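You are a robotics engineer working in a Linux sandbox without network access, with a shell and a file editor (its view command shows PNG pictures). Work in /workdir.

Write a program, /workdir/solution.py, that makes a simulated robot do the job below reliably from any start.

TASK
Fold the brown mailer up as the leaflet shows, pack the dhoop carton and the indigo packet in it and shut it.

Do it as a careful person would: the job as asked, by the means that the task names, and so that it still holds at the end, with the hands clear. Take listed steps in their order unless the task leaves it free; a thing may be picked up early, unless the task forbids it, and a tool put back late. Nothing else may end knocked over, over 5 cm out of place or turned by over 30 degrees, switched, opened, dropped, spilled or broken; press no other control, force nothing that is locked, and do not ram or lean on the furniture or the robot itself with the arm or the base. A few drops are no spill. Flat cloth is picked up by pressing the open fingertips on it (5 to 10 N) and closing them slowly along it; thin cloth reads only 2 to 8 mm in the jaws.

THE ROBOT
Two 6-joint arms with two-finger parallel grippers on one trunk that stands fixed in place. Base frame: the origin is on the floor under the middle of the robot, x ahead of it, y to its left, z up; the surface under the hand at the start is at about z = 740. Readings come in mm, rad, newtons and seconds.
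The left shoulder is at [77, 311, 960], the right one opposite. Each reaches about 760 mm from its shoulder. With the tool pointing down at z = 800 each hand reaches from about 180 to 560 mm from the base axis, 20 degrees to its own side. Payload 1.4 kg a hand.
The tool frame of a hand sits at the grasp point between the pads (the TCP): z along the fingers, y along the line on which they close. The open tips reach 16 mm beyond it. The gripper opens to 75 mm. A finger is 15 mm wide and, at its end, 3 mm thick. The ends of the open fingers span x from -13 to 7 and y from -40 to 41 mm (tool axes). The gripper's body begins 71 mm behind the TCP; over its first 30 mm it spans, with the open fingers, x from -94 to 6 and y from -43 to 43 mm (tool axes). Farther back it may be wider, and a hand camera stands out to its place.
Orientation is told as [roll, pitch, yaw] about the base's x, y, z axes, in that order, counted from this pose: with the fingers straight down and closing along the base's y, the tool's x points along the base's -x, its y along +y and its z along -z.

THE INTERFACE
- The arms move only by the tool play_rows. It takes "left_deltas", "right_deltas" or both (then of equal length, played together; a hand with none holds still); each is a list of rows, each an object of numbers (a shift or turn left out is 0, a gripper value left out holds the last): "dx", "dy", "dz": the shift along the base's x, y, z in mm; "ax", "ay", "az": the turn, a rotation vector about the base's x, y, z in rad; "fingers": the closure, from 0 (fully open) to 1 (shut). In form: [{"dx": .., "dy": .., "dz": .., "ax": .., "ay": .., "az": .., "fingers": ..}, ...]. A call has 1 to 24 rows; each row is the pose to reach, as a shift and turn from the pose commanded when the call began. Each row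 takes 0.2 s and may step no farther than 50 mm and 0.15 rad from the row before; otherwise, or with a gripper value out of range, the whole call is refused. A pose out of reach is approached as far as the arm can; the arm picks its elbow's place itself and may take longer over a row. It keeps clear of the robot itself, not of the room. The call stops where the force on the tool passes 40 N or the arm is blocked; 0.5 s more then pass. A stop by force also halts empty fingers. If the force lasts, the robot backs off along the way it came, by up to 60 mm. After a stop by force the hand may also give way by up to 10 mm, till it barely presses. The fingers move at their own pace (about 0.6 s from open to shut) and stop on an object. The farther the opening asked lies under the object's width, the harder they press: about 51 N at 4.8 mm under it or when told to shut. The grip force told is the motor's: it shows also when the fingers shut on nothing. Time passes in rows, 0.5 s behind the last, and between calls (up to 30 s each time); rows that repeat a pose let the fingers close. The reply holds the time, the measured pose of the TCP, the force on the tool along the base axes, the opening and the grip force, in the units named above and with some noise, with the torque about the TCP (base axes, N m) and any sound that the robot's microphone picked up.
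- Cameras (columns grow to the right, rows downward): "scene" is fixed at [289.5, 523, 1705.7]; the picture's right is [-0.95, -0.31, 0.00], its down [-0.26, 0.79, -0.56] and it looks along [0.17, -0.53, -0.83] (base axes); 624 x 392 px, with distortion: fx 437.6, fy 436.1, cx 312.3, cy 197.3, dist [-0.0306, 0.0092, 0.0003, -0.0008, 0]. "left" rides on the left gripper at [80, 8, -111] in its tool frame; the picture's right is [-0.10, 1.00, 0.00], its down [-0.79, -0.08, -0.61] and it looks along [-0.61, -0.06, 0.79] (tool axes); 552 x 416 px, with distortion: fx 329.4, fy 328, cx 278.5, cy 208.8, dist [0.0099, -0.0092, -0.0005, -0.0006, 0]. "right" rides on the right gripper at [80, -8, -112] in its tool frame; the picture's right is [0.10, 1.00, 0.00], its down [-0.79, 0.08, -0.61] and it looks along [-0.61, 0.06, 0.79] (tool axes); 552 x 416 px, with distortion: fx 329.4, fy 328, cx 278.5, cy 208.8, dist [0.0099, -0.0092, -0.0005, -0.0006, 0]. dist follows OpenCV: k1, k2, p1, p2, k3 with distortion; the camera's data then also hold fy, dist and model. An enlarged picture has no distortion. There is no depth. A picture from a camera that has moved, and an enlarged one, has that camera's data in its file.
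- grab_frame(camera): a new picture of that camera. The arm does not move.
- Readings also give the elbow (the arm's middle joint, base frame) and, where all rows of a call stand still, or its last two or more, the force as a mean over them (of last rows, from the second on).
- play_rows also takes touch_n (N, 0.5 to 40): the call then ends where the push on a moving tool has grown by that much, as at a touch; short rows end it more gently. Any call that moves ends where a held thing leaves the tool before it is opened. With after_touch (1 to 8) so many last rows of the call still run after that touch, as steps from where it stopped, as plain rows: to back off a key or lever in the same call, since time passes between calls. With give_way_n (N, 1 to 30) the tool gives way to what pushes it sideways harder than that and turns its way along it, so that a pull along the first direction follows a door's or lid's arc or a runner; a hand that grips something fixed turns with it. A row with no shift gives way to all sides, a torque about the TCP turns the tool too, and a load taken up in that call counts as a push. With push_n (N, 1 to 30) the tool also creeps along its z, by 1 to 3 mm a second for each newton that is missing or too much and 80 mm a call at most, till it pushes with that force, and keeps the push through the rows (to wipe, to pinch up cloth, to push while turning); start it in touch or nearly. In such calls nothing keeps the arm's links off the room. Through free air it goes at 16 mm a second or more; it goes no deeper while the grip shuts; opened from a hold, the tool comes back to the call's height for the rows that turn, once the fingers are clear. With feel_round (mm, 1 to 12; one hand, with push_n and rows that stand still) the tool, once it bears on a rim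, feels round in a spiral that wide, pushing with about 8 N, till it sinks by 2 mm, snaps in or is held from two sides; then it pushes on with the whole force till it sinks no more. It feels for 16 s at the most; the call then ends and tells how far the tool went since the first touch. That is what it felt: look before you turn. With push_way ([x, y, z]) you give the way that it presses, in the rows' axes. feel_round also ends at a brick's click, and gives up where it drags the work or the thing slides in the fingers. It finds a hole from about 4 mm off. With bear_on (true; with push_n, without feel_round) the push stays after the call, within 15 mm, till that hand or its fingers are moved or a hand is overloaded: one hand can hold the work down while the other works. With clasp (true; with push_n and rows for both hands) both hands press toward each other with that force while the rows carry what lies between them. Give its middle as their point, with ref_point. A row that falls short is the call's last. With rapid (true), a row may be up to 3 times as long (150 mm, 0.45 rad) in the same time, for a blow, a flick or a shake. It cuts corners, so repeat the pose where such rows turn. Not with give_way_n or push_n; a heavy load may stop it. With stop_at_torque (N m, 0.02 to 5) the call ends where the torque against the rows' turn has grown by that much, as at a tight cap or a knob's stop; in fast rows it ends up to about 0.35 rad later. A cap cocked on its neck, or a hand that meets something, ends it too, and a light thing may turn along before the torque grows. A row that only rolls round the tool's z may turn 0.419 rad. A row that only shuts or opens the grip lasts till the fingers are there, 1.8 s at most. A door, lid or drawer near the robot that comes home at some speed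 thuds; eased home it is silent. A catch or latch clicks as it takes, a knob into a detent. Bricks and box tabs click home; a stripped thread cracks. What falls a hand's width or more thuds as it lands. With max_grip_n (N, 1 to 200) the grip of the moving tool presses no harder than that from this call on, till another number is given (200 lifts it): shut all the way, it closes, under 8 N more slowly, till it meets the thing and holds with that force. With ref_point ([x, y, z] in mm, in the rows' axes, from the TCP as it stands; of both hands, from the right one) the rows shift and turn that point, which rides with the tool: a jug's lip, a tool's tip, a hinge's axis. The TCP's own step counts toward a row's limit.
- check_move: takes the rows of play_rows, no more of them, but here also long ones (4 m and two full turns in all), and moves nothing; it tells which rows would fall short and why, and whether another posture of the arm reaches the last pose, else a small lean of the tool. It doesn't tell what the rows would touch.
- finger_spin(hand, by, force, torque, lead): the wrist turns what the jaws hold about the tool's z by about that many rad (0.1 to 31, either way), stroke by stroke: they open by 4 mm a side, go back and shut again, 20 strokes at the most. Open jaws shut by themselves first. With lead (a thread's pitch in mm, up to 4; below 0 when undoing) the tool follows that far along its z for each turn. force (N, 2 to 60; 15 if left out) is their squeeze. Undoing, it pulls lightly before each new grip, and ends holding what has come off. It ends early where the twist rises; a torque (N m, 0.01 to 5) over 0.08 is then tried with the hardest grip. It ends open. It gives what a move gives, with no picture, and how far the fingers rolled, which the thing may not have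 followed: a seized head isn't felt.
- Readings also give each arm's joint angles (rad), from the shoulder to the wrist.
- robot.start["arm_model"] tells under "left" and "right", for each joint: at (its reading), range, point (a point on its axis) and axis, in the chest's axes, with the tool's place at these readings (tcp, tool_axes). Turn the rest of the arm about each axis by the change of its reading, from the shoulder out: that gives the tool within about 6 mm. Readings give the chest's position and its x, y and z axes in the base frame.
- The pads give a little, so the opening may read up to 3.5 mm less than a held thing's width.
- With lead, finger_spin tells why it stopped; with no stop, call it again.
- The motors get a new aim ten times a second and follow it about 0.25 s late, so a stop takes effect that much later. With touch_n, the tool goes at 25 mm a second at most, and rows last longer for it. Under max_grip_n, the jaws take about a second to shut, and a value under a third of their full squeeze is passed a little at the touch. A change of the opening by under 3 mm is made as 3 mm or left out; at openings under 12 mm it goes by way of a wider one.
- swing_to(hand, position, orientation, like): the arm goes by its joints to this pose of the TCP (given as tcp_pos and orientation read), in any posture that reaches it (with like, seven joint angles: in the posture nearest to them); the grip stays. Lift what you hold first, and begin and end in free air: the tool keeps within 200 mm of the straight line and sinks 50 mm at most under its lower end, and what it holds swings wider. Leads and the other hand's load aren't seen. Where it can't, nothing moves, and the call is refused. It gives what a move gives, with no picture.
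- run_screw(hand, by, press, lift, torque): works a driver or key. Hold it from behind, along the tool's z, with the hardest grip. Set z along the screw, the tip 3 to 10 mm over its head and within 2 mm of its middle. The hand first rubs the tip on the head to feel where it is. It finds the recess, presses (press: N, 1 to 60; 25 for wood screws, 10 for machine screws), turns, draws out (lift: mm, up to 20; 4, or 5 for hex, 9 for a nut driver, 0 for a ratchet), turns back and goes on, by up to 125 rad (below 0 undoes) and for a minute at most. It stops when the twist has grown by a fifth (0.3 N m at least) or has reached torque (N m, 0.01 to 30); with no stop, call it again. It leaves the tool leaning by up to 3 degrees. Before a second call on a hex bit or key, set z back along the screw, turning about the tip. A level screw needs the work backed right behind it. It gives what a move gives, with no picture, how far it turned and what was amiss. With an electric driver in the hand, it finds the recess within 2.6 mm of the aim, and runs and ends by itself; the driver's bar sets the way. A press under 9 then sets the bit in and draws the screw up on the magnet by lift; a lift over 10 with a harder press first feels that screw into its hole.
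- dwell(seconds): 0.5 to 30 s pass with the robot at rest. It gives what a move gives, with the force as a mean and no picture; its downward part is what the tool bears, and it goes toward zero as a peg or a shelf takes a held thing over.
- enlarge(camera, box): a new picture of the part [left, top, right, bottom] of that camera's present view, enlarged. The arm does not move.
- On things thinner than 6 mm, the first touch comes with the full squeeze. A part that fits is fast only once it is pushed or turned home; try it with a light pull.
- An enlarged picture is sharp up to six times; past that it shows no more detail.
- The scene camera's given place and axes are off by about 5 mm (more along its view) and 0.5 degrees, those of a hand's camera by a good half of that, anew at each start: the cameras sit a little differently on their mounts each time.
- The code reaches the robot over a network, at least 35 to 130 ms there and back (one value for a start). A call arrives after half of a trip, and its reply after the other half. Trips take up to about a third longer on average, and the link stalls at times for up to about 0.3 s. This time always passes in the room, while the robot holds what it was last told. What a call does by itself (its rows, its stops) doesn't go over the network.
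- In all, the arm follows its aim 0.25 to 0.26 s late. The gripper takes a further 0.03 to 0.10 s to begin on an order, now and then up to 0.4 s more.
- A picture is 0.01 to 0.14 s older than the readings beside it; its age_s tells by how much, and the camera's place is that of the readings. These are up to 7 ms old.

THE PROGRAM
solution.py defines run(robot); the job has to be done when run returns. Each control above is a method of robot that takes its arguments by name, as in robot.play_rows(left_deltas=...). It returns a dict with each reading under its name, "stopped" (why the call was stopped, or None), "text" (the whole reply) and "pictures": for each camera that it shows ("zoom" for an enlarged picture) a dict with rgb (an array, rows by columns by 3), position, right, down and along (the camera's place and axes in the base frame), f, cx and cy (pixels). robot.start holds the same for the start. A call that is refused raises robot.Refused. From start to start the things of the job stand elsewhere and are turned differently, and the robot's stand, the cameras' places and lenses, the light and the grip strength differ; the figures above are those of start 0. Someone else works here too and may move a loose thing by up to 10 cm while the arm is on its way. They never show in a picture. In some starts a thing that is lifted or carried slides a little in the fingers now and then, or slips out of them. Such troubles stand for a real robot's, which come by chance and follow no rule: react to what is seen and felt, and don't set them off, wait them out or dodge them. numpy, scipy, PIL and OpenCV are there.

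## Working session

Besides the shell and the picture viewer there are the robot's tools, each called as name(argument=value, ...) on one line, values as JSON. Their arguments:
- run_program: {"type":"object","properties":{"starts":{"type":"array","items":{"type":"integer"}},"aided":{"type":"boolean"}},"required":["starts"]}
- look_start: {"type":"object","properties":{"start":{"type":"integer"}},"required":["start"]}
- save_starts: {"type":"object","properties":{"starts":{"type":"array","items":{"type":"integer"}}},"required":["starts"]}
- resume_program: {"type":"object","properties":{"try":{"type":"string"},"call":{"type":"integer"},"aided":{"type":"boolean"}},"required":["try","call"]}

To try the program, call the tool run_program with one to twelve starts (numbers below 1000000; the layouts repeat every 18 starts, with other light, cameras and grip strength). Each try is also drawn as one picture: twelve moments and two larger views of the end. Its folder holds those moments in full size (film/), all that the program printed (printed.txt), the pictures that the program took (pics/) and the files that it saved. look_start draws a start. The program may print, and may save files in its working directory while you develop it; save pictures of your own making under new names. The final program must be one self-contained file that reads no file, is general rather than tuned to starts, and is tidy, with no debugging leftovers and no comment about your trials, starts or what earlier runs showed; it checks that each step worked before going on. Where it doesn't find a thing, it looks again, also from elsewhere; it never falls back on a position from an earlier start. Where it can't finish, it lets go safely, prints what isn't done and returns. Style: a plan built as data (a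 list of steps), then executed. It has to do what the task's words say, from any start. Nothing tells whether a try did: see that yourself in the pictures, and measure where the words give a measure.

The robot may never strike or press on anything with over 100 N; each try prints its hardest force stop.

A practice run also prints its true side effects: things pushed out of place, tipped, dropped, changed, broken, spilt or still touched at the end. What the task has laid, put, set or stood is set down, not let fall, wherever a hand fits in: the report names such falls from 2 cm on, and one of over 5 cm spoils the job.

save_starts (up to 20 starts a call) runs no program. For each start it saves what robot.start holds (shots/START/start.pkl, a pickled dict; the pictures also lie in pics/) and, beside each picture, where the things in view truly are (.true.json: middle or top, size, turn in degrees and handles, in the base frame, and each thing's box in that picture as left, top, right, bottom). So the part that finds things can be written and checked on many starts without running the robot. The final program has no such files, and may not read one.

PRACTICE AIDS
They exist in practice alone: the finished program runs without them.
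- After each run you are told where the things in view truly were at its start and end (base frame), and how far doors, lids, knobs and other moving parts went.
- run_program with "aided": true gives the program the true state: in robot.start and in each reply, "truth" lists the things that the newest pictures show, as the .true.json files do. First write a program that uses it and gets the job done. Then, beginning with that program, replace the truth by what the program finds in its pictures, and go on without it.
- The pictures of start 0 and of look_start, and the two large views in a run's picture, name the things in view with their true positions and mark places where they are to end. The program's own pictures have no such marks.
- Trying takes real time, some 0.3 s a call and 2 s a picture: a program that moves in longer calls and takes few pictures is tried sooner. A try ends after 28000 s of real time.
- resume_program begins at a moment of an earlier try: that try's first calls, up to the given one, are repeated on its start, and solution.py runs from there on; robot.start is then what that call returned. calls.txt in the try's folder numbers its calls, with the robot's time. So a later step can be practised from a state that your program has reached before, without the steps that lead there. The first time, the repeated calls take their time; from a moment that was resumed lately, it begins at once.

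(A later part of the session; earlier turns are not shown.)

```bash
cd /workdir && cat src/c_vision.py src/d_calibration.py src/e_items.py
```

```text
# ---------------------------------------------------------------------------------------------------
# Seeing the mailer
# ---------------------------------------------------------------------------------------------------

BLANK_CORNER, BLANK_CELL = vec(-125, -232), 0.5


def blank_map():
    """The panel at each spot of the flat blank, -1 beside it."""
    labels = np.full((930, 840), -1, np.int16)
    for index, panel in enumerate(PANELS.values()):
        cv2.fillPoly(labels, [np.round((panel.outline - BLANK_CORNER) / BLANK_CELL).astype(np.int32)], index)
    return labels


def blank_edges():
    """Rows of points on the panels' edges: panel, u, v, outward direction, and the crease there or -1."""
    rows = []
    for name, panel in PANELS.items():
        outline = np.array(panel.outline, float)
        middle = outline.mean(axis=0)
        joined = [other for other in CREASES if name in (other, PANELS[other].parent)]
        for a, b in zip(outline, np.roll(outline, -1, axis=0)):
            length = np.linalg.norm(b - a)
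            normal = vec(b[1] - a[1], a[0] - b[0]) / length
            normal *= np.sign(normal @ (a - middle))
            on = [INDEX[other] for other in joined
                  if np.abs(([a, b] - vec(*PANELS[other].crease)) @ PANELS[other].outward).max() < 0.1]
            count = int(length / 5)
            for k in range(count):
                rows.append((INDEX[name], *(a + (b - a) * (k + 0.5) / count), *normal, on[0] if on else -1))
    return np.array(rows)


BLANK_MAP, BLANK_EDGES = blank_map(), blank_edges()


def ramp(values, low, high):
    return np.clip((values - low) / (high - low), 0, 1)


def sample(image, pixels, outside=0):
    flat = pixels.reshape(len(pixels), -1, 2).astype(np.float32)
    return cv2.remap(image, flat, None, cv2.INTER_LINEAR, borderValue=outside).reshape(pixels.shape[:-1])


def camera_pose(picture):
    axes = np.column_stack([picture['right'], picture['down'], picture['along']])
    return pose(Rotation.from_matrix(axes).as_matrix(), picture['position'])


class View:
    """A picture without distortion or colour cast, its camera's pose, and what the robot hides in it."""

    def __init__(self, picture, camera, robot_parts):
        self.camera = camera
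        self.focal = vec(picture['f'], picture.get('fy', picture['f']))
        self.centre = vec(picture['cx'], picture['cy'])
        lens = np.vstack([np.column_stack([np.diag(self.focal), self.centre]), Z])
        rgb = cv2.undistort(picture['rgb'], lens, np.array(picture.get('dist', [0.0] * 5)))
        rgb = cv2.GaussianBlur(rgb.astype(np.float32), (0, 0), 0.7)
        self.hidden = self.robot_mask(rgb, robot_parts)
        self.rgb = rgb = rgb / self.colour_cast(rgb)
        red, green, blue = np.moveaxis(rgb, 2, 0)
        self.light = np.log(red + green + 10)
        self.warmth = red - blue
        saturation = self.warmth / (red + blue + 6)
        hue = (green - blue) / np.maximum(self.warmth, 1)
        self.card = (ramp(saturation, 0.1, 0.2) * ramp(saturation, 0.66, 0.56)
                     * ramp(hue, 0.3, 0.38) * ramp(hue, 0.8, 0.7))
        grid = np.stack(np.meshgrid(np.arange(3, rgb.shape[1], 6), np.arange(3, rgb.shape[0], 6)), -1).reshape(-1, 2)
        grid = grid[self.hidden[grid[:, 1], grid[:, 0]] == 0]
        self.grid = self.rays(grid), self.card[grid[:, 1], grid[:, 0]], self.light[grid[:, 1], grid[:, 0]]

    def robot_mask(self, rgb, parts):
        mask = np.zeros(rgb.shape[:2], np.float32)
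        for part in parts:
            pixels, depth = self.project(part)
            if depth.min() > 5:
                cv2.fillConvexPoly(mask, cv2.convexHull(pixels.clip(-5000, 5000).astype(np.int32)), 1)
        near = cv2.dilate(mask, np.ones((31, 31)))
        black = (rgb.max(axis=2) < 70) & (np.ptp(rgb, axis=2) < 12)
        return cv2.dilate(np.maximum(mask, near * black), np.ones((7, 7)))

    def colour_cast(self, rgb):
        """The tint of the grey table."""
        colours = rgb[::4, ::4][self.hidden[::4, ::4] == 0]
        grey = colours[(np.ptp(colours, axis=1) < 0.3 * colours.max(axis=1)) & (colours[:, 0] < 1.12 * colours[:, 2])
                       & (colours.min(axis=1) > 50) & (colours.max(axis=1) < 235)]
        if len(grey) < 200:
            return np.ones(3, np.float32)
        return np.median(grey / grey.mean(axis=1, keepdims=True), axis=0)

    def project(self, points):
        local = (points - self.camera[:3, 3]) @ self.camera[:3, :3]
        return local[:, :2] / np.maximum(local[:, 2:], 1) * self.focal + self.centre, local[:, 2]

    def rays(self, pixels):
        return np.column_stack([(pixels - self.centre) / self.focal, np.ones(len(pixels))])

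    def on_level(self, pixels, height):
        rays = self.rays(pixels) @ self.camera[:3, :3].T
        return self.camera[:3, 3] + rays * (height - self.camera[2, 3]) / np.minimum(rays[:, 2:], -0.01)

    def panels_hit(self, shape, rays):
        """The nearest panel along each ray, or -1."""
        seen_from = np.linalg.inv(shape.frames) @ self.camera
        eyes, ways = seen_from[:, :3, 3:], seen_from[:, :3, :3] @ rays.T
        faces = np.where(eyes[:, 2] > HALF_CARD, 2 * HALF_CARD, 0)
        depth = (faces - eyes[:, 2]) / np.where(np.abs(ways[:, 2]) < 1e-6, 1e-6, ways[:, 2])
        u, v = (((eyes[:, k] + depth * ways[:, k] - BLANK_CORNER[k]) / BLANK_CELL + 0.5)
                .clip(0, BLANK_MAP.shape[1 - k] - 1).astype(int) for k in (0, 1))
        depth[(BLANK_MAP[v, u] != np.arange(len(PANELS))[:, None]) | (depth < 0)] = np.inf
        return np.where(np.isfinite(depth.min(axis=0)), depth.argmin(axis=0), -1)

    def shades(self, shape):
        """The panel under each grid point, and the mean brightness of each panel."""
        rays, card, light = self.grid
        panels = self.panels_hit(shape, rays)
        sums, counts = (np.bincount(panels + 1, values, len(PANELS) + 1)[1:] for values in (card * light, card))
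        return panels, np.where(counts > 2, sums / (counts + 1e-6), np.nan)

    def mismatch(self, shape):
        """How many grid points the shape leaves unexplained: card beside it, or no even card on it."""
        _, card, light = self.grid
        panels, shades = self.shades(shape)
        uneven = np.nan_to_num(np.minimum(((light - shades[panels]) / 0.35) ** 2, 1), nan=0.5)
        return np.where(panels < 0, card, 1 - card + 0.6 * card * uneven).sum()


class Edges:
    """The edges of a shape that should show in a view, and how strongly the picture has one nearby."""

    def __init__(self, view, shape, reach):
        self.view = view
        self.panel, crease = BLANK_EDGES[:, [0, 5]].T.astype(int)
        outward = np.column_stack([BLANK_EDGES[:, 3:5], np.zeros(len(crease))])
        facings = np.sign((np.linalg.inv(shape.frames) @ view.camera[:, 3])[:, 2] - HALF_CARD)
        faces, facing = shape.frames[:, :3, 2] * facings[:, None], facings[self.panel]
        folds = np.array([0] + [shape[name] for name in CREASES] + [0])[crease].clip(-110, 110)
        mitre = facing * HALF_CARD * np.tan(np.radians(folds) / 2)
        self.local = np.column_stack([BLANK_EDGES[:, 1:3], HALF_CARD * (1 + facing)]) - outward * mitre[:, None]

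        pixels, depth = view.project(self.points(shape))
        along, out = (view.project(self.points(shape, way))[0] - pixels for way in (np.cross(outward, Z), outward))
        along /= np.linalg.norm(along, axis=1, keepdims=True) + 1e-9
        normal = along[:, ::-1] * (1, -1)
        normal *= np.sign((normal * out).sum(axis=1, keepdims=True))
        inside, outside = (view.panels_hit(shape, view.rays(pixels + k * normal)) for k in (-2.5, 3.5))
        shades = view.shades(shape)[1]
        contrast = np.nan_to_num(shades[self.panel] - shades[outside])
        contrast[(faces[self.panel] * faces[outside]).sum(axis=1) > 0.88] = 0
        shows = ((depth > 30) & (inside == self.panel) & ((outside < 0) | (np.abs(contrast) > 0.15))
                 & (sample(view.hidden, pixels[:, None] + normal[:, None] * [[-4], [0], [4]], 1).max(axis=1) < 0.1))

        self.panel, self.local = self.panel[shows], self.local[shows]
        self.pixels, self.normal = pixels[shows], normal[shows]
        self.offsets = np.arange(-reach, reach + 0.1, 0.5)
        self.strength = np.zeros((0, len(self.offsets)))
        if shows.any():
            self.strength = self.edge_strength(along[shows], outside[shows] < 0, np.sign(contrast[shows]))

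    def points(self, shape, shift=0):
        frames = shape.frames[self.panel]
        return np.einsum('nij,nj->ni', frames[:, :3, :3], self.local + shift) + frames[:, :3, 3]

    def edge_strength(self, along, outline, polarity):
        def profile(image, shift):
            line = self.pixels[:, None] + self.normal[:, None] * (self.offsets + shift)[:, None]
            return sum(sample(image, line + k * along[:, None]) for k in (-1.5, 0, 1.5)) / 3

        view = self.view
        card_in, card_out = profile(view.card, -3), profile(view.card, 4)
        warmth = (profile(view.warmth, -1) - profile(view.warmth, 1)) / (np.abs(profile(view.warmth, -3)) + 10)
        light = (profile(view.light, -1) - profile(view.light, 1)) * polarity[:, None]
        strength = np.where(outline[:, None], 2 * warmth * (1 - card_out), 4 * light * card_out) * card_in
        clear = 1 - np.maximum(profile(view.hidden, -3), profile(view.hidden, 3))
        return np.tanh(np.maximum(strength, 0)) * clear

    def positions(self, shape):
        """How far along its normal each point has moved in the picture."""
        return ((self.view.project(self.points(shape))[0] - self.pixels) * self.normal).sum(axis=1)

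    def match(self, shape, spread):
        """For each point, the way to the likeliest edge in the picture, and that edge's strength."""
        positions = self.positions(shape)
        peaks = (self.strength >= np.roll(self.strength, 1, 1)) & (self.strength > np.roll(self.strength, -1, 1))
        peaks[:, [0, -1]] = False
        score = self.strength * peaks / (1 + ((self.offsets - positions[:, None]) / (2 * spread)) ** 2)
        rows, best = np.arange(len(score)), score.argmax(axis=1).clip(1, len(self.offsets) - 2)
        before, at, after = (self.strength[rows, best + k] for k in (-1, 0, 1))
        fine = 0.25 * np.clip((before - after) / np.minimum(before - 2 * at + after, -1e-6), -1, 1)
        return self.offsets[best] + fine - positions, at * peaks[rows, best] * (at > 0.15)

    def camera_slopes(self, shape):
        """The points' motion along their normals for a shift and a turn of the camera."""
        points = self.points(shape)
        pixels = self.view.project(points)[0]
        shift = np.column_stack([((self.view.project(points - axis * 0.1)[0] - pixels) * self.normal).sum(axis=1) * 10
                                 for axis in (X, Y, Z)])
        return np.hstack([shift, np.cross(points - self.view.camera[:3, 3], shift)])


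def scan_table(views, shape, reach):
    """The shape, shifted by up to `reach` and turned, where it explains the pictures best."""
    shifts = np.arange(-reach, reach + 1, 40)
    trials = (shape.but(x=shape['x'] + x, y=shape['y'] + y, yaw=shape['yaw'] + yaw)
              for x, y, yaw in product(shifts, shifts, range(-40, 41, 20)))
    return min(trials, key=lambda trial: sum(view.mismatch(trial) for view in views))


def search_shape(views, shape, expected, doubts, scales):
    """Coarse fit: tries steps in each value of the shape for as long as they explain more of the pictures."""
    def cost(trial):
        straying = sum(np.log1p(((trial[name] - expected[name]) / doubt) ** 2) for name, doubt in doubts.items())
        return sum(view.mismatch(trial) for view in views) + 1.5 * straying

    loose = [name for name, doubt in doubts.items() if doubt > 2]
    moves = [{name: 0.5 if name in ('yaw', 'roll') else 1} for name in loose]
    moves += [{PANELS[name].parent: 1, name: -1} for name in loose if name in PANELS and PANELS[name].parent in loose]
    best = cost(shape)
    for scale, move, sign in product(scales, moves, (1, -1)):
        for _ in range(4):
            trial = shape.but(**{name: shape[name] + sign * scale * share for name, share in move.items()})
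            if (value := cost(trial)) >= best:
                break
            shape, best = trial, value
    return shape, best


@dataclass
class Fit:
    shape: Shape
    quality: float             # the share of the expected edge points that were found
    seen: np.ndarray           # the number of edge points found on each panel
    information: np.ndarray    # what the pictures alone tell about the values that were fitted


def fit_edges(views, shape, expected, doubts, camera_doubt):
    """Fine fit of the shape's values named in `doubts`, and of each view's camera pose, to the edges."""
    names, given = list(doubts), [view.camera for view in views]
    prior = np.r_[[doubts[name] for name in names], np.tile(camera_doubt, len(views))] ** -2.0
    for reach, spread in ((16, 6), (10, 3), (6, 1.5), (4, 0.8)):
        all_edges = [Edges(view, shape, reach) for view in views]
        for _ in range(3):
            trials = [shape.but(**{name: shape[name] + 0.01}) for name in names]
            information, pull = np.zeros((len(prior),) * 2), np.zeros(len(prior))
            found = []
            for k, edges in enumerate(all_edges):
                ways, strength = edges.match(shape, spread)
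                positions = edges.positions(shape)
                slopes = np.zeros((len(ways), len(prior)))
                for column, trial in enumerate(trials):
                    slopes[:, column] = (edges.positions(trial) - positions) * 100
                slopes[:, len(names) + 6 * k:][:, :6] = edges.camera_slopes(shape)
                weights = strength / (1 + (ways / spread) ** 2) / (2 * spread) ** 2
                information += slopes.T @ (slopes * weights[:, None])
                pull += slopes.T @ (weights * ways)
                found.append(edges.panel[(strength > 0) & (np.abs(ways) < 2)])
            strayed = np.concatenate([[shape[name] - expected[name] for name in names],
                                      *(difference(view.camera, camera) for view, camera in zip(views, given))])
            step = np.linalg.solve(information + np.diag(prior), pull - prior * strayed)
            shape = shape.but(**{name: shape[name] + change for name, change in zip(names, step)})
            for view, twist in zip(views, step[len(names):].reshape(-1, 6)):
                view.camera = nudged(view.camera, twist)
    seen = np.bincount(np.concatenate(found), minlength=len(PANELS))
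    return Fit(shape, seen.sum() / (10 + sum(len(edges.panel) for edges in all_edges)), seen, information)


# ---------------------------------------------------------------------------------------------------
# Calibration of the joints' offsets and the cameras' mounts
# ---------------------------------------------------------------------------------------------------

OPEN_TIPS = vec((5.3, 39.3, TIP), (5.3, -39.3, TIP))
JOINT_PLAY = np.radians([0.06, 0.06, 0.08, 0.15, 0.2, 0.2])


@dataclass
class Sighting:
    """A picture of the flat blank: its camera's pose relative to the blank, and the joints as read."""
    side: str
    joints: np.ndarray
    view: View
    blank: Shape
    information: np.ndarray


def fingertips_seen(views, mount):
    """The pixels of the two open fingertips, which stand still and dark in all of a hand's views."""
    light = np.percentile([view.rgb.max(axis=2) for view in views], 70, axis=0)
    local = apply(np.linalg.inv(mount), OPEN_TIPS)
    tips = []
    for column, row in np.round(local[:, :2] / local[:, 2:] * views[0].focal + views[0].centre).astype(int) - 22:
        patch = light[row:row + 44, column:column + 44]
        cover = ramp(patch, *np.array([[0.7, 0.3], [0.3, 0.7]]) @ np.percentile(patch, [50, 3]))
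        widths = cover.sum(axis=1)
        last_clear = min(42, 43 - np.argmax(widths[::-1] < 2))
        top = np.interp(2, widths[last_clear:last_clear + 2], [last_clear, last_clear + 1])
        middles = cover @ np.arange(44) / np.maximum(widths, 1e-3)
        tips.append((column + np.interp(top + 3, np.arange(44), middles), row + top))
    return np.array(tips)


def solve_calibration(arms, mounts, sightings):
    """Returns offsets and mounts by side, the blank's shape, and how badly each sighting agrees."""
    views = {side: [each.view for each in sightings if each.side == side] for side in SIDES}
    tips = {side: fingertips_seen(views[side], mounts[side]) for side in SIDES}
    first = sightings[-1].blank
    doubts = np.r_[np.tile(np.r_[np.radians([1.5, 1, 1, 2, 2, 2.5]), 2, 2, 2.5, np.radians([0.3] * 3)], 2), 99, 99, 99]
    whiteners = []
    for each in sightings:
        play = arms[each.side].jacobian(each.joints, each.view.camera[:3, 3]) * JOINT_PLAY
        whiteners.append(np.linalg.cholesky(np.linalg.inv(play @ play.T + np.linalg.inv(each.information))).T)

    def unpack(values):
        offsets = {side: values[12 * k:][:6] for k, side in enumerate(SIDES)}
        moved = {side: nudged(mounts[side], values[12 * k + 6:][:6]) for k, side in enumerate(SIDES)}
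        return offsets, moved, first.but(**{name: first[name] + d for name, d in zip(('x', 'y', 'yaw'), values[24:])})

    def errors(values):
        offsets, moved, blank = unpack(values)
        result = []
        for each, whitener in zip(sightings, whiteners):
            camera = arms[each.side].forward(each.joints + offsets[each.side]) @ moved[each.side]
            result += [*whitener @ difference(each.blank.ground @ np.linalg.inv(blank.ground) @ camera, each.view.camera)]
        for side in SIDES:
            local, view = apply(np.linalg.inv(moved[side]), OPEN_TIPS), views[side][0]
            result += [*(local[:, :2] / local[:, 2:] * view.focal + view.centre - tips[side]).ravel() / 0.6]
        return np.r_[result, values / doubts]

    solution = least_squares(errors, np.zeros(len(doubts)), x_scale=doubts, loss='soft_l1', f_scale=2)
    return *unpack(solution.x), np.linalg.norm(solution.fun[:6 * len(sightings)].reshape(-1, 6), axis=1)


# ---------------------------------------------------------------------------------------------------
# Seeing the things to be packed
# ---------------------------------------------------------------------------------------------------

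@dataclass(frozen=True)
class Item:
    name: str
    size: tuple
    side: str          # where to look for it first
    hues: tuple        # of its wrapper, in degrees
    saturation: float  # the least

    def corners(self, place):
        length, width, height = self.size
        return apply(place, corners((-length / 2, length / 2), (-width / 2, width / 2), (0, height)))


DHOOP = Item('dhoop carton', (95, 45, 18), 'left', (5, 27), 0.6)
INDIGO = Item('indigo packet', (70, 50, 22), 'right', (205, 260), 0.33)
COMPASS = np.array([(cos(angle), sin(angle)) for angle in range(0, 360, 10)])


def lying(x, y, yaw, level=TABLE):
    return pose(about(Z, yaw), (x, y, level))


def find_in_view(view, item, level):
    """The pose of an item that lies flat at the height `level` and shows whole in the view, or None."""
    hue, saturation, value = np.moveaxis(cv2.cvtColor(view.rgb, cv2.COLOR_RGB2HSV), 2, 0)
    wrapper = (hue > item.hues[0]) & (hue < item.hues[1]) & (saturation > item.saturation) & (value > 20)
    wrapper = cv2.morphologyEx((wrapper & (view.hidden == 0)).astype(np.uint8), cv2.MORPH_OPEN, np.ones((3, 3)))
    pieces = [piece[:, 0] for piece in cv2.findContours(wrapper, cv2.RETR_EXTERNAL, cv2.CHAIN_APPROX_NONE)[0]]
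    pieces = sorted((piece for piece in pieces if len(piece) > 25), key=len, reverse=True)[:10]
    best, least = None, 2.5
    for first, second in combinations_with_replacement(pieces, 2):      # a label may cut the colour in two
        pixels = np.vstack([first, second])
        spots = view.on_level(pixels, level + item.size[2] / 2)[:, :2]
        (x, y), sides, angle = cv2.minAreaRect(spots.astype(np.float32))
        if not (0.8 < max(sides) / item.size[0] < 1.6 and 0.8 < min(sides) / item.size[1] < 1.9):
            continue
        extents = (pixels @ COMPASS.T).max(axis=0) + 0.5

        def errors(values):
            model, depth = view.project(item.corners(lying(*values, level)))
            return ((model @ COMPASS.T).max(axis=0) - extents) * depth.mean() / view.focal[0]

        for yaw in (angle, angle + 90):
            fit = least_squares(errors, (x, y, yaw))
            if (error := np.sqrt(np.mean(fit.fun ** 2))) < least:
                best, least = lying(*fit.x, level), error
    return best
```

```bash
cd /workdir && cat src/f_job.py src/g_survey.py src/h_walls.py
```

```text
# ---------------------------------------------------------------------------------------------------
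# What the steps share
# ---------------------------------------------------------------------------------------------------

CAMERA_DOUBT = (1, 1, 1, 0.004, 0.004, 0.004)
AJAR = 36          # the opening with which a panel is met and left
FLAP_REST, FLAP_HELD = 34, 66


def over(box, point, turn, opening=None, force=(0, 0, 0), contact=(0, 0, 0)):
    """An aim that is given in the mailer's level frame."""
    axes = box.ground[:3, :3]
    return Aim(apply(box.ground, point), axes @ turn, opening, axes @ force, contact)


def by_faces(box, panel, spot, along, across, opening=0, down=0):
    """The aim that has a panel between the pads. The spot and the directions are those on the flat blank."""
    return Aim(box.point(panel, *spot), box.axes(panel) @ pointing((*along, 0), (*across, 0)), opening, -down * Z)


def by_side_flap(box, side, angle, opening=0, down=0, tilt=5):
    """The aim that has a side's inner wall between the pads, folded by `angle` from the outer wall."""
    sign = SIDES[side]
    return by_faces(box.but(side, top=0, inner=angle), f'{side}_inner', (0, sign * (INNER_V + 42)),
                    (sin(tilt), -sign * cos(tilt)), (-1, 0), opening, down)


def way_to_flap(box, side, tilt):
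    """Five aims: steep open jaws come in along a side flap, then shut as they lift it."""
    angle, flap = box[f'{side}_top'] + box[f'{side}_inner'], f'{side}_inner'
    meeting = replace(by_side_flap(box, side, 58, AJAR + 2, tilt=tilt),
                      point=by_side_flap(box, side, max(36, angle + 3)).point)
    outside = meeting.point + 50 * SIDES[side] * box.axes(flap)[:, 1]
    return [replace(meeting, point=outside + 25 * box.axes('floor')[:, 2]), replace(meeting, point=outside), meeting,
            by_side_flap(box, side, 58, tilt=tilt), by_side_flap(box, side, FLAP_HELD, down=2, tilt=tilt)]


class Eyes:
    """Turns the hand cameras' pictures into views."""

    def __init__(self, robot, hands):
        self.robot, self.hands = robot, hands
        self.told = {side: np.linalg.inv(arm.tool) @ camera_pose(robot.start['pictures'][side])
                     for side, arm in hands.arms.items()}
        self.mounts = dict(self.told)

    def view(self, side):
        picture = self.robot.grab_frame(camera=side)['pictures'][side]
        arm = self.hands.arms[side]
        joints, _ = arm.inverse(camera_pose(picture) @ np.linalg.inv(self.told[side]), self.hands.joints(side))
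        view = View(picture, arm.forward(joints + arm.offsets) @ self.mounts[side],
                    self.hands.parts(side)[:-3] + self.hands.parts(OTHER[side]))
        view.joints = joints
        return view


class Job:
    """What is known about the things, and the acts that several steps use."""

    def __init__(self, robot):
        self.hands = Hands(robot)
        self.eyes = Eyes(robot, self.hands)
        self.box = Shape.flat(x=400)
        self.room = None     # the least and the greatest x of the blank as found: so much of the table is free
        self.lane = None     # the y at which the mailer is folded
        self.holds = {}      # for each hand that holds the mailer, its pose in the frame of the floor
        self.latched = set()

    def look(self, expected=None, sides=SIDES, **doubts):
        """Fits the mailer to new pictures from where the hands are."""
        expected = expected or self.box
        views = [self.eyes.view(side) for side in sides]
        doubts = dict(x=10, y=10, yaw=4) | {name: 8 for name in CREASES if expected[name]} | doubts
        fit = self.fit(views, expected, expected, doubts)
        if fit.quality < 0.6:
            doubts |= dict(x=100, y=100, yaw=30)
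            fit = max(fit, self.fit(views, scan_table(views, expected, 120), expected, doubts), key=lambda f: f.quality)
        if fit.quality < 0.4:
            raise Trouble('the mailer is not to be made out')
        self.box = fit.shape
        return fit

    @staticmethod
    def fit(views, start, expected, doubts):
        shape, _ = search_shape(views, start, expected, doubts, (16, 8, 4, 2))
        return fit_edges([copy(view) for view in views], shape, expected, doubts, CAMERA_DOUBT)

    def look_over(self, expected=None, **doubts):
        """Takes the free hands up to where they see all of the mailer, and looks."""
        middle = apply(self.box.ground, (10, 0, 30))
        self.hands.travel({side: lookout(side, middle) for side in SIDES if side not in self.holds})
        return self.look(expected, **doubts)

    def held(self, box, side, down=0):
        """The aim of a holding hand that has the mailer's floor where `box` has it."""
        tool = box.frame('floor') @ self.holds[side]
        return Aim(tool[:3, 3], tool[:3, :3], 0, -down * Z)

    def note_hold(self, side):
        self.holds[side] = np.linalg.inv(self.box.frame('floor')) @ self.hands.tool(side)

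    def hold_flaps(self, sides, tilt=None):
        """Grips side flaps by their faces, which holds the whole mailer."""
        box, ways = self.box, {}
        for side in [side for side in sides if side not in self.holds]:
            tilts = [tilt] if tilt else (5, -10, 20, -20, 30, -30, 40)
            way = partial(way_to_flap, box, side)
            ways[side] = way(self.hands.arms[side].easiest(tilts, way))
        if not ways:
            return
        self.hands.travel({side: way[0] for side, way in ways.items()})
        self.hands.move({side: way[1:3] for side, way in ways.items()}, step=25)
        self.hands.move({side: way[3:] for side, way in ways.items()}, step=8, rest=3)
        self.hands.check_grip(ways)
        for side, way in ways.items():
            self.holds[side] = np.linalg.inv(box.frame('floor')) @ way[-1].pose
            self.box = self.box.but(side, top=0, inner=FLAP_HELD)

    def let_flaps_go(self, sides):
        ways = {}
        for side in [side for side in sides if side in self.holds]:
            tilt = np.degrees(np.arcsin(self.holds.pop(side)[0, 2]))
            self.box = self.box.but(side, inner=FLAP_REST)
            ways[side] = way_to_flap(self.box, side, tilt)[::-1]
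        if ways:
            self.hands.move({side: way[2:3] for side, way in ways.items()}, step=8)
            self.hands.move({side: way[3:] for side, way in ways.items()}, step=25, rest=0)

    def carry(self, shapes, down=0, step=40):
        """Takes the mailer through the given places with the hands that hold it."""
        self.hands.move({side: [self.held(box, side, down) for box in shapes] for side in self.holds}, step)
        self.hands.check_grip(self.holds)
        self.box = shapes[-1]


# ---------------------------------------------------------------------------------------------------
# Steps: finding the blank
# ---------------------------------------------------------------------------------------------------

def sight_blank(job, side, blank):
    """Looks at the flat blank with one camera, whose pose may be far off. None if it doesn't show well."""
    view = job.eyes.view(side)
    for reach in (0, 200):
        start = scan_table([view], blank, reach) if reach else blank
        shape, _ = search_shape([view], start, start, dict(x=30, y=30, yaw=8), (16, 8, 4, 2))
        fitted = copy(view)
        fit = fit_edges([fitted], shape, shape, {}, (30, 30, 30, 0.1, 0.1, 0.1))
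        if fit.quality > 0.7 and fit.seen.sum() > 60:
            return Sighting(side, view.joints, fitted, shape, fit.information)
    return None


def varied_lookouts(arm, side, blank, count):
    """Easy lookouts on the blank whose postures differ as much as can be."""
    far = blank.outline()[:, 0].max()
    choices = []
    for lean, ahead, spin in product((0, 25, 50), (-20, 5, 30), (-70, -25, 20, 65, 110)):
        aim = lookout(side, blank.point('floor', 20, 40 * SIDES[side]), 300, lean, ahead, spin)
        x, _, z = apply(aim.pose, np.vstack(hand_parts(WIDEST))).T
        if z.min() > TABLE + 75 and x.max() < far - 30 and arm.room(aim) > 12:
            choices.append((aim, arm.posture_for(aim)[0]))
    chosen = choices[:1]
    while len(chosen) < min(count, len(choices)):
        chosen.append(max(choices, key=lambda a: min(np.linalg.norm(a[1] - b[1]) for b in chosen)))
    return [aim for aim, _ in sorted(chosen, key=lambda choice: choice[1][5])]


def stand_by(side):
    return Aim(vec(330, 400 * SIDES[side], TABLE + 210), hand_turn(side), WIDEST)


def calibrate(job):
    """Finds the blank, and from many views of it the true angles of the joints and places of the cameras."""
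    hands, blank, sightings = job.hands, job.box, []
    for side in SIDES:
        for y in (0, 150, -150):
            hands.travel({side: lookout(side, vec(blank['x'], blank['y'] + y, TABLE), 400),
                          OTHER[side]: stand_by(OTHER[side])})
            if sighting := sight_blank(job, side, blank):
                break
        else:
            raise Trouble('the blank is not to be seen')
        blank = sighting.blank
        sightings.append(sighting)
        for aim in varied_lookouts(hands.arms[side], side, blank, 8):
            hands.travel({side: aim}, rest=3)
            sightings += filter(None, [sight_blank(job, side, blank)])
        hands.travel({side: stand_by(side)})
    offsets, mounts, job.box, errors = solve_calibration(hands.arms, job.eyes.told, sightings)
    agreeing = [each.side for each, error in zip(sightings, errors) if error < 7]
    if min(map(agreeing.count, SIDES)) < 6 or len(agreeing) < len(sightings) - 2:
        raise Trouble('the views of the blank do not agree')
    for side in SIDES:
        hands.arms[side].offsets, job.eyes.mounts[side] = offsets[side], mounts[side]
    x = job.box.outline()[:, 0]
    job.room, job.lane = (x.min(), x.max()), min(0, job.box['y'] / 2)


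# ---------------------------------------------------------------------------------------------------
# Steps: the front and back walls and their ears
# ---------------------------------------------------------------------------------------------------

SETTING_TIME = 13    # seconds for which a crease is held


def placed(job, x, **changes):
    """The mailer square to the robot and as near to `x` as the free part of the table allows."""
    box = job.box.but(x=0, y=job.lane, yaw=0, z=0, roll=0, pitch=0).but(**changes)
    nearest = job.room[0] + 35 + FLOOR_U * np.interp(box['pitch'], (0, 25), (1, -1))
    return box.but(x=max(nearest, min(x, job.room[1] + 15 - box.outline()[:, 0].max())))


def lies_at(box, place, within):
    return np.hypot(box['x'] - place['x'], box['y'] - place['y']) < within and abs(box['yaw']) < within / 3


def raise_side_flaps(job):
    """Squeezes the blank between two fingertips, so that its side flaps rise and can be gripped."""
    hands, root, top = job.hands, 161, 80
    length = END_V - root

    def tip(side, ahead, out, height, lean=15, inward=0, down=0):
        sign = SIDES[side]
        return over(job.box, (0, sign * out, height), hand_turn(side, lean, ahead), WIDEST,
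                    (0, -sign * inward, -down), (0, 38 * sign, TIP))

    def tips(path):
        return {side: [tip(side, aheads[side], *each) for each in path] for side in SIDES}

    def on_arc(angle, force=9):
        slant = angle - min(angle / 2, 20)
        return root + length * cos(angle), length * sin(angle), 15 + angle / 5, force * cos(slant), force * sin(slant)

    job.look_over()
    hover, beside, away = (END_V + 14, 80), (END_V + 14, 8), (END_V + 15, 110, 20)
    aheads = {side: hands.arms[side].easiest((0, 10, -10, 20, -20), lambda ahead: [
        tip(side, ahead, *each) for each in (beside, on_arc(top), away)]) for side in SIDES}
    hands.travel({side: tip(side, aheads[side], *hover) for side in SIDES})
    job.look()
    hands.move(tips([hover, beside]), rest=0)
    hands.move(tips([(END_V + 12, 0, 15, 0, 4), (END_V, 0, 15, 2, 4), (END_V, 0, 15, 9, 4)]), step=8)
    hands.move(tips([on_arc(angle) for angle in np.linspace(0, top, 8)[1:]]), step=16)
    hands.move(tips([on_arc(top, 0), (END_V + 15, 70, 25), away]), step=20)
    job.look_over(job.box.but(left_inner=25, right_inner=25), left_inner=15, right_inner=15)


def side_flaps_raised(job):
    return min(job.box['left_inner'], job.box['right_inner']) > 14


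def bring_to_place(job):
    box, place = job.box, placed(job, 340)
    job.hold_flaps(SIDES)
    job.carry([job.box.but(**{name: box[name] + (place[name] - box[name]) * share for name in ('x', 'y', 'yaw')})
               for share in (0.25, 0.5, 0.75, 1)], step=15)
    job.let_flaps_go(SIDES)
    job.look_over()


def crease_back_wall(job):
    """Tips the floor up about the back crease, while the table keeps the back wall and the lid down."""
    job.hold_flaps(SIDES, tilt=15)
    job.carry([placed(job, 340 - 1.6 * angle, pitch=angle, back=angle) for angle in np.linspace(0, 68, 8)], down=3)
    job.hands.wait(10)
    job.carry([placed(job, x, pitch=angle, back=angle) for x, angle in ((275, 56), (345, 45))], down=1.5)


def fold_front_wall(job):
    """The right hand offers the front wall to the left, which folds it till its ears meet the side walls."""
    hands = job.hands

    def by_wall(box, opening=0, down=0):
        return by_faces(box, 'front', (-FLOOR_U - 54, 36), (cos(36), -sin(36)), Y[:2], opening, down)

    def tipped(front):
        pitch = max(0, 45 * (1 - front / 88))
        return placed(job, 345, front=front, pitch=pitch, back=max(pitch, 30))

    job.hold_flaps(['right'], tilt=15)
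    job.carry([tipped(job.box['front'])], down=1)
    job.let_flaps_go(['left'])
    hands.move({'left': [by_wall(job.box, 52).backed(70), by_wall(job.box, 52)]})
    hands.pinch(['left'])
    shapes = [tipped(front) for front in np.linspace(job.box['front'], 88, 5)]
    hands.move({'left': [by_wall(box, down=2.5) for box in shapes], 'right': [job.held(box, 'right', 2) for box in shapes]})
    box = job.box = shapes[-1]
    hands.move({'left': [by_wall(box.but(front=front), down=2.5) for front in (105, 125, 141)]})
    hands.wait(SETTING_TIME)
    hands.move({'left': [by_wall(box.but(front=front), down=1) for front in (120, 100, 84)]}, rest=0)
    hands.set_jaws(['left'], AJAR)
    hands.move({'left': [by_wall(box.but(front=84), AJAR).backed(70)]})
    job.look_over(box.but(front=82))


def fold_back_wall(job):
    """The left hand folds the back wall by the lid, which it also bends back out of the way."""
    hands = job.hands

    def by_wing(box, opening=0, back=0):
        aim = by_faces(box, 'left_wing', (180, 104 + back), (-cos(62), -sin(62)), (-1, 0), opening)
        if opening:     # open jaws come in steeper than the lid stands, to keep the wrist off the table
            aim.turn = about(box.ground[:3, 1], min(0, box['back'] + box['lid'] - box['pitch'] - 77)) @ aim.turn
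        return aim

    def shaped(back, lid, pitch=0):
        """`lid` counts from the table."""
        return placed(job, 385, back=back, lid=lid - back + pitch, pitch=pitch)

    def pressing(back, lid, down):
        box = shaped(back, lid)
        return by_wing(box).pushing(-down * Z, box.point('back', LID_U, 70, 0))

    job.hold_flaps(['right'], tilt=15)
    back, tip = job.box['back'], min(0, job.box['back'] + job.box['lid'] - 68)
    job.carry([placed(job, 385)], step=12)
    hands.travel({'left': over(job.box, (0, 220, 220), hand_turn('left', 30, 0, -40), 71, contact=(0, 0, TIP))})
    job.carry([placed(job, 385, pitch=pitch) for pitch in (tip / 2, tip)], down=1, step=20)
    hands.move({'left': [by_wing(job.box, 71, back=62), by_wing(job.box, 71)]})
    hands.move({'left': [by_wing(job.box)]})
    hands.check_grip(['left'])
    shapes = [shaped(back + (max(back, 76) - back) * share, 68 + 16 * share, tip * (1 - share))
              for share in np.linspace(0, 1, 4)]
    hands.move({'left': [replace(by_wing(box), force=-0.5 * Z) for box in shapes],
                'right': [job.held(box, 'right', 1) for box in shapes]})
    job.box = shapes[-1]
    job.let_flaps_go(['right'])
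    hands.move({'left': [replace(by_wing(shaped(back, lid)), force=-down * Z)
                         for back, lid, down in ((90, 99, 1.5), (105, 113, 2.5), (120, 123, 3))]})
    hands.move({'left': [pressing(*each) for each in ((132, 130, 5), (141, 132, 9), (141, 120, 14), (141, 105, 15),
                                                      (141, 88, 15), (141, 70, 15))]}, step=15)
    hands.wait(SETTING_TIME)
    hands.move({'left': [pressing(*each) for each in ((141, 85, 8), (120, 75, 3), (100, 70, 1), (90, 70, 0))]})
    hands.move({'left': [by_wing(shaped(90, 70), WIDEST)] * 2 + [by_wing(shaped(90, 70), WIDEST, back=62)]}, step=20)
    job.look_over(job.box.but(back=80, lid=-36, left_back_ear=-8, right_back_ear=-8))


def fold_ear(job, side, wall):
    """Swings an ear in by its faces, while the other hand holds the mailer."""
    hands, sign, ear = job.hands, SIDES[side], f'{side}_{wall}_ear'
    spot, along, across = {'back': ((FLOOR_U + 47, 126 * sign), (-cos(35), -sin(35) * sign), (0, sign)),
                           'front': ((-FLOOR_U - 48, 126 * sign), (1, 0), (0, -sign))}[wall]

    def by_ear(angle, opening=0, upright=85):
        return by_faces(job.box.but(**{ear: angle, wall: upright}), ear, spot, along, across, opening)

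    if OTHER[side] not in job.holds:
        job.hold_flaps([OTHER[side]])
        job.let_flaps_go([side])
        job.look_over()
    first, resting = max(job.box[ear], 0 if wall == 'back' else 12), job.box[wall]
    hands.travel({side: by_ear(first, 30, resting).backed(75)})
    hands.move({side: [by_ear(first, 30, resting)]})
    hands.move({side: [by_ear(first)]})
    hands.check_grip([side])
    hands.move({side: [by_ear(angle) for angle in np.linspace(first, 146, 8)]})
    hands.wait(SETTING_TIME)
    hands.move({side: [by_ear(115), by_ear(88, upright=resting)]}, rest=0)
    hands.set_jaws([side], 30)
    hands.move({side: [by_ear(88, 30, resting).backed(70)]})
    job.look_over(job.box.but(**{ear: 86}))
```

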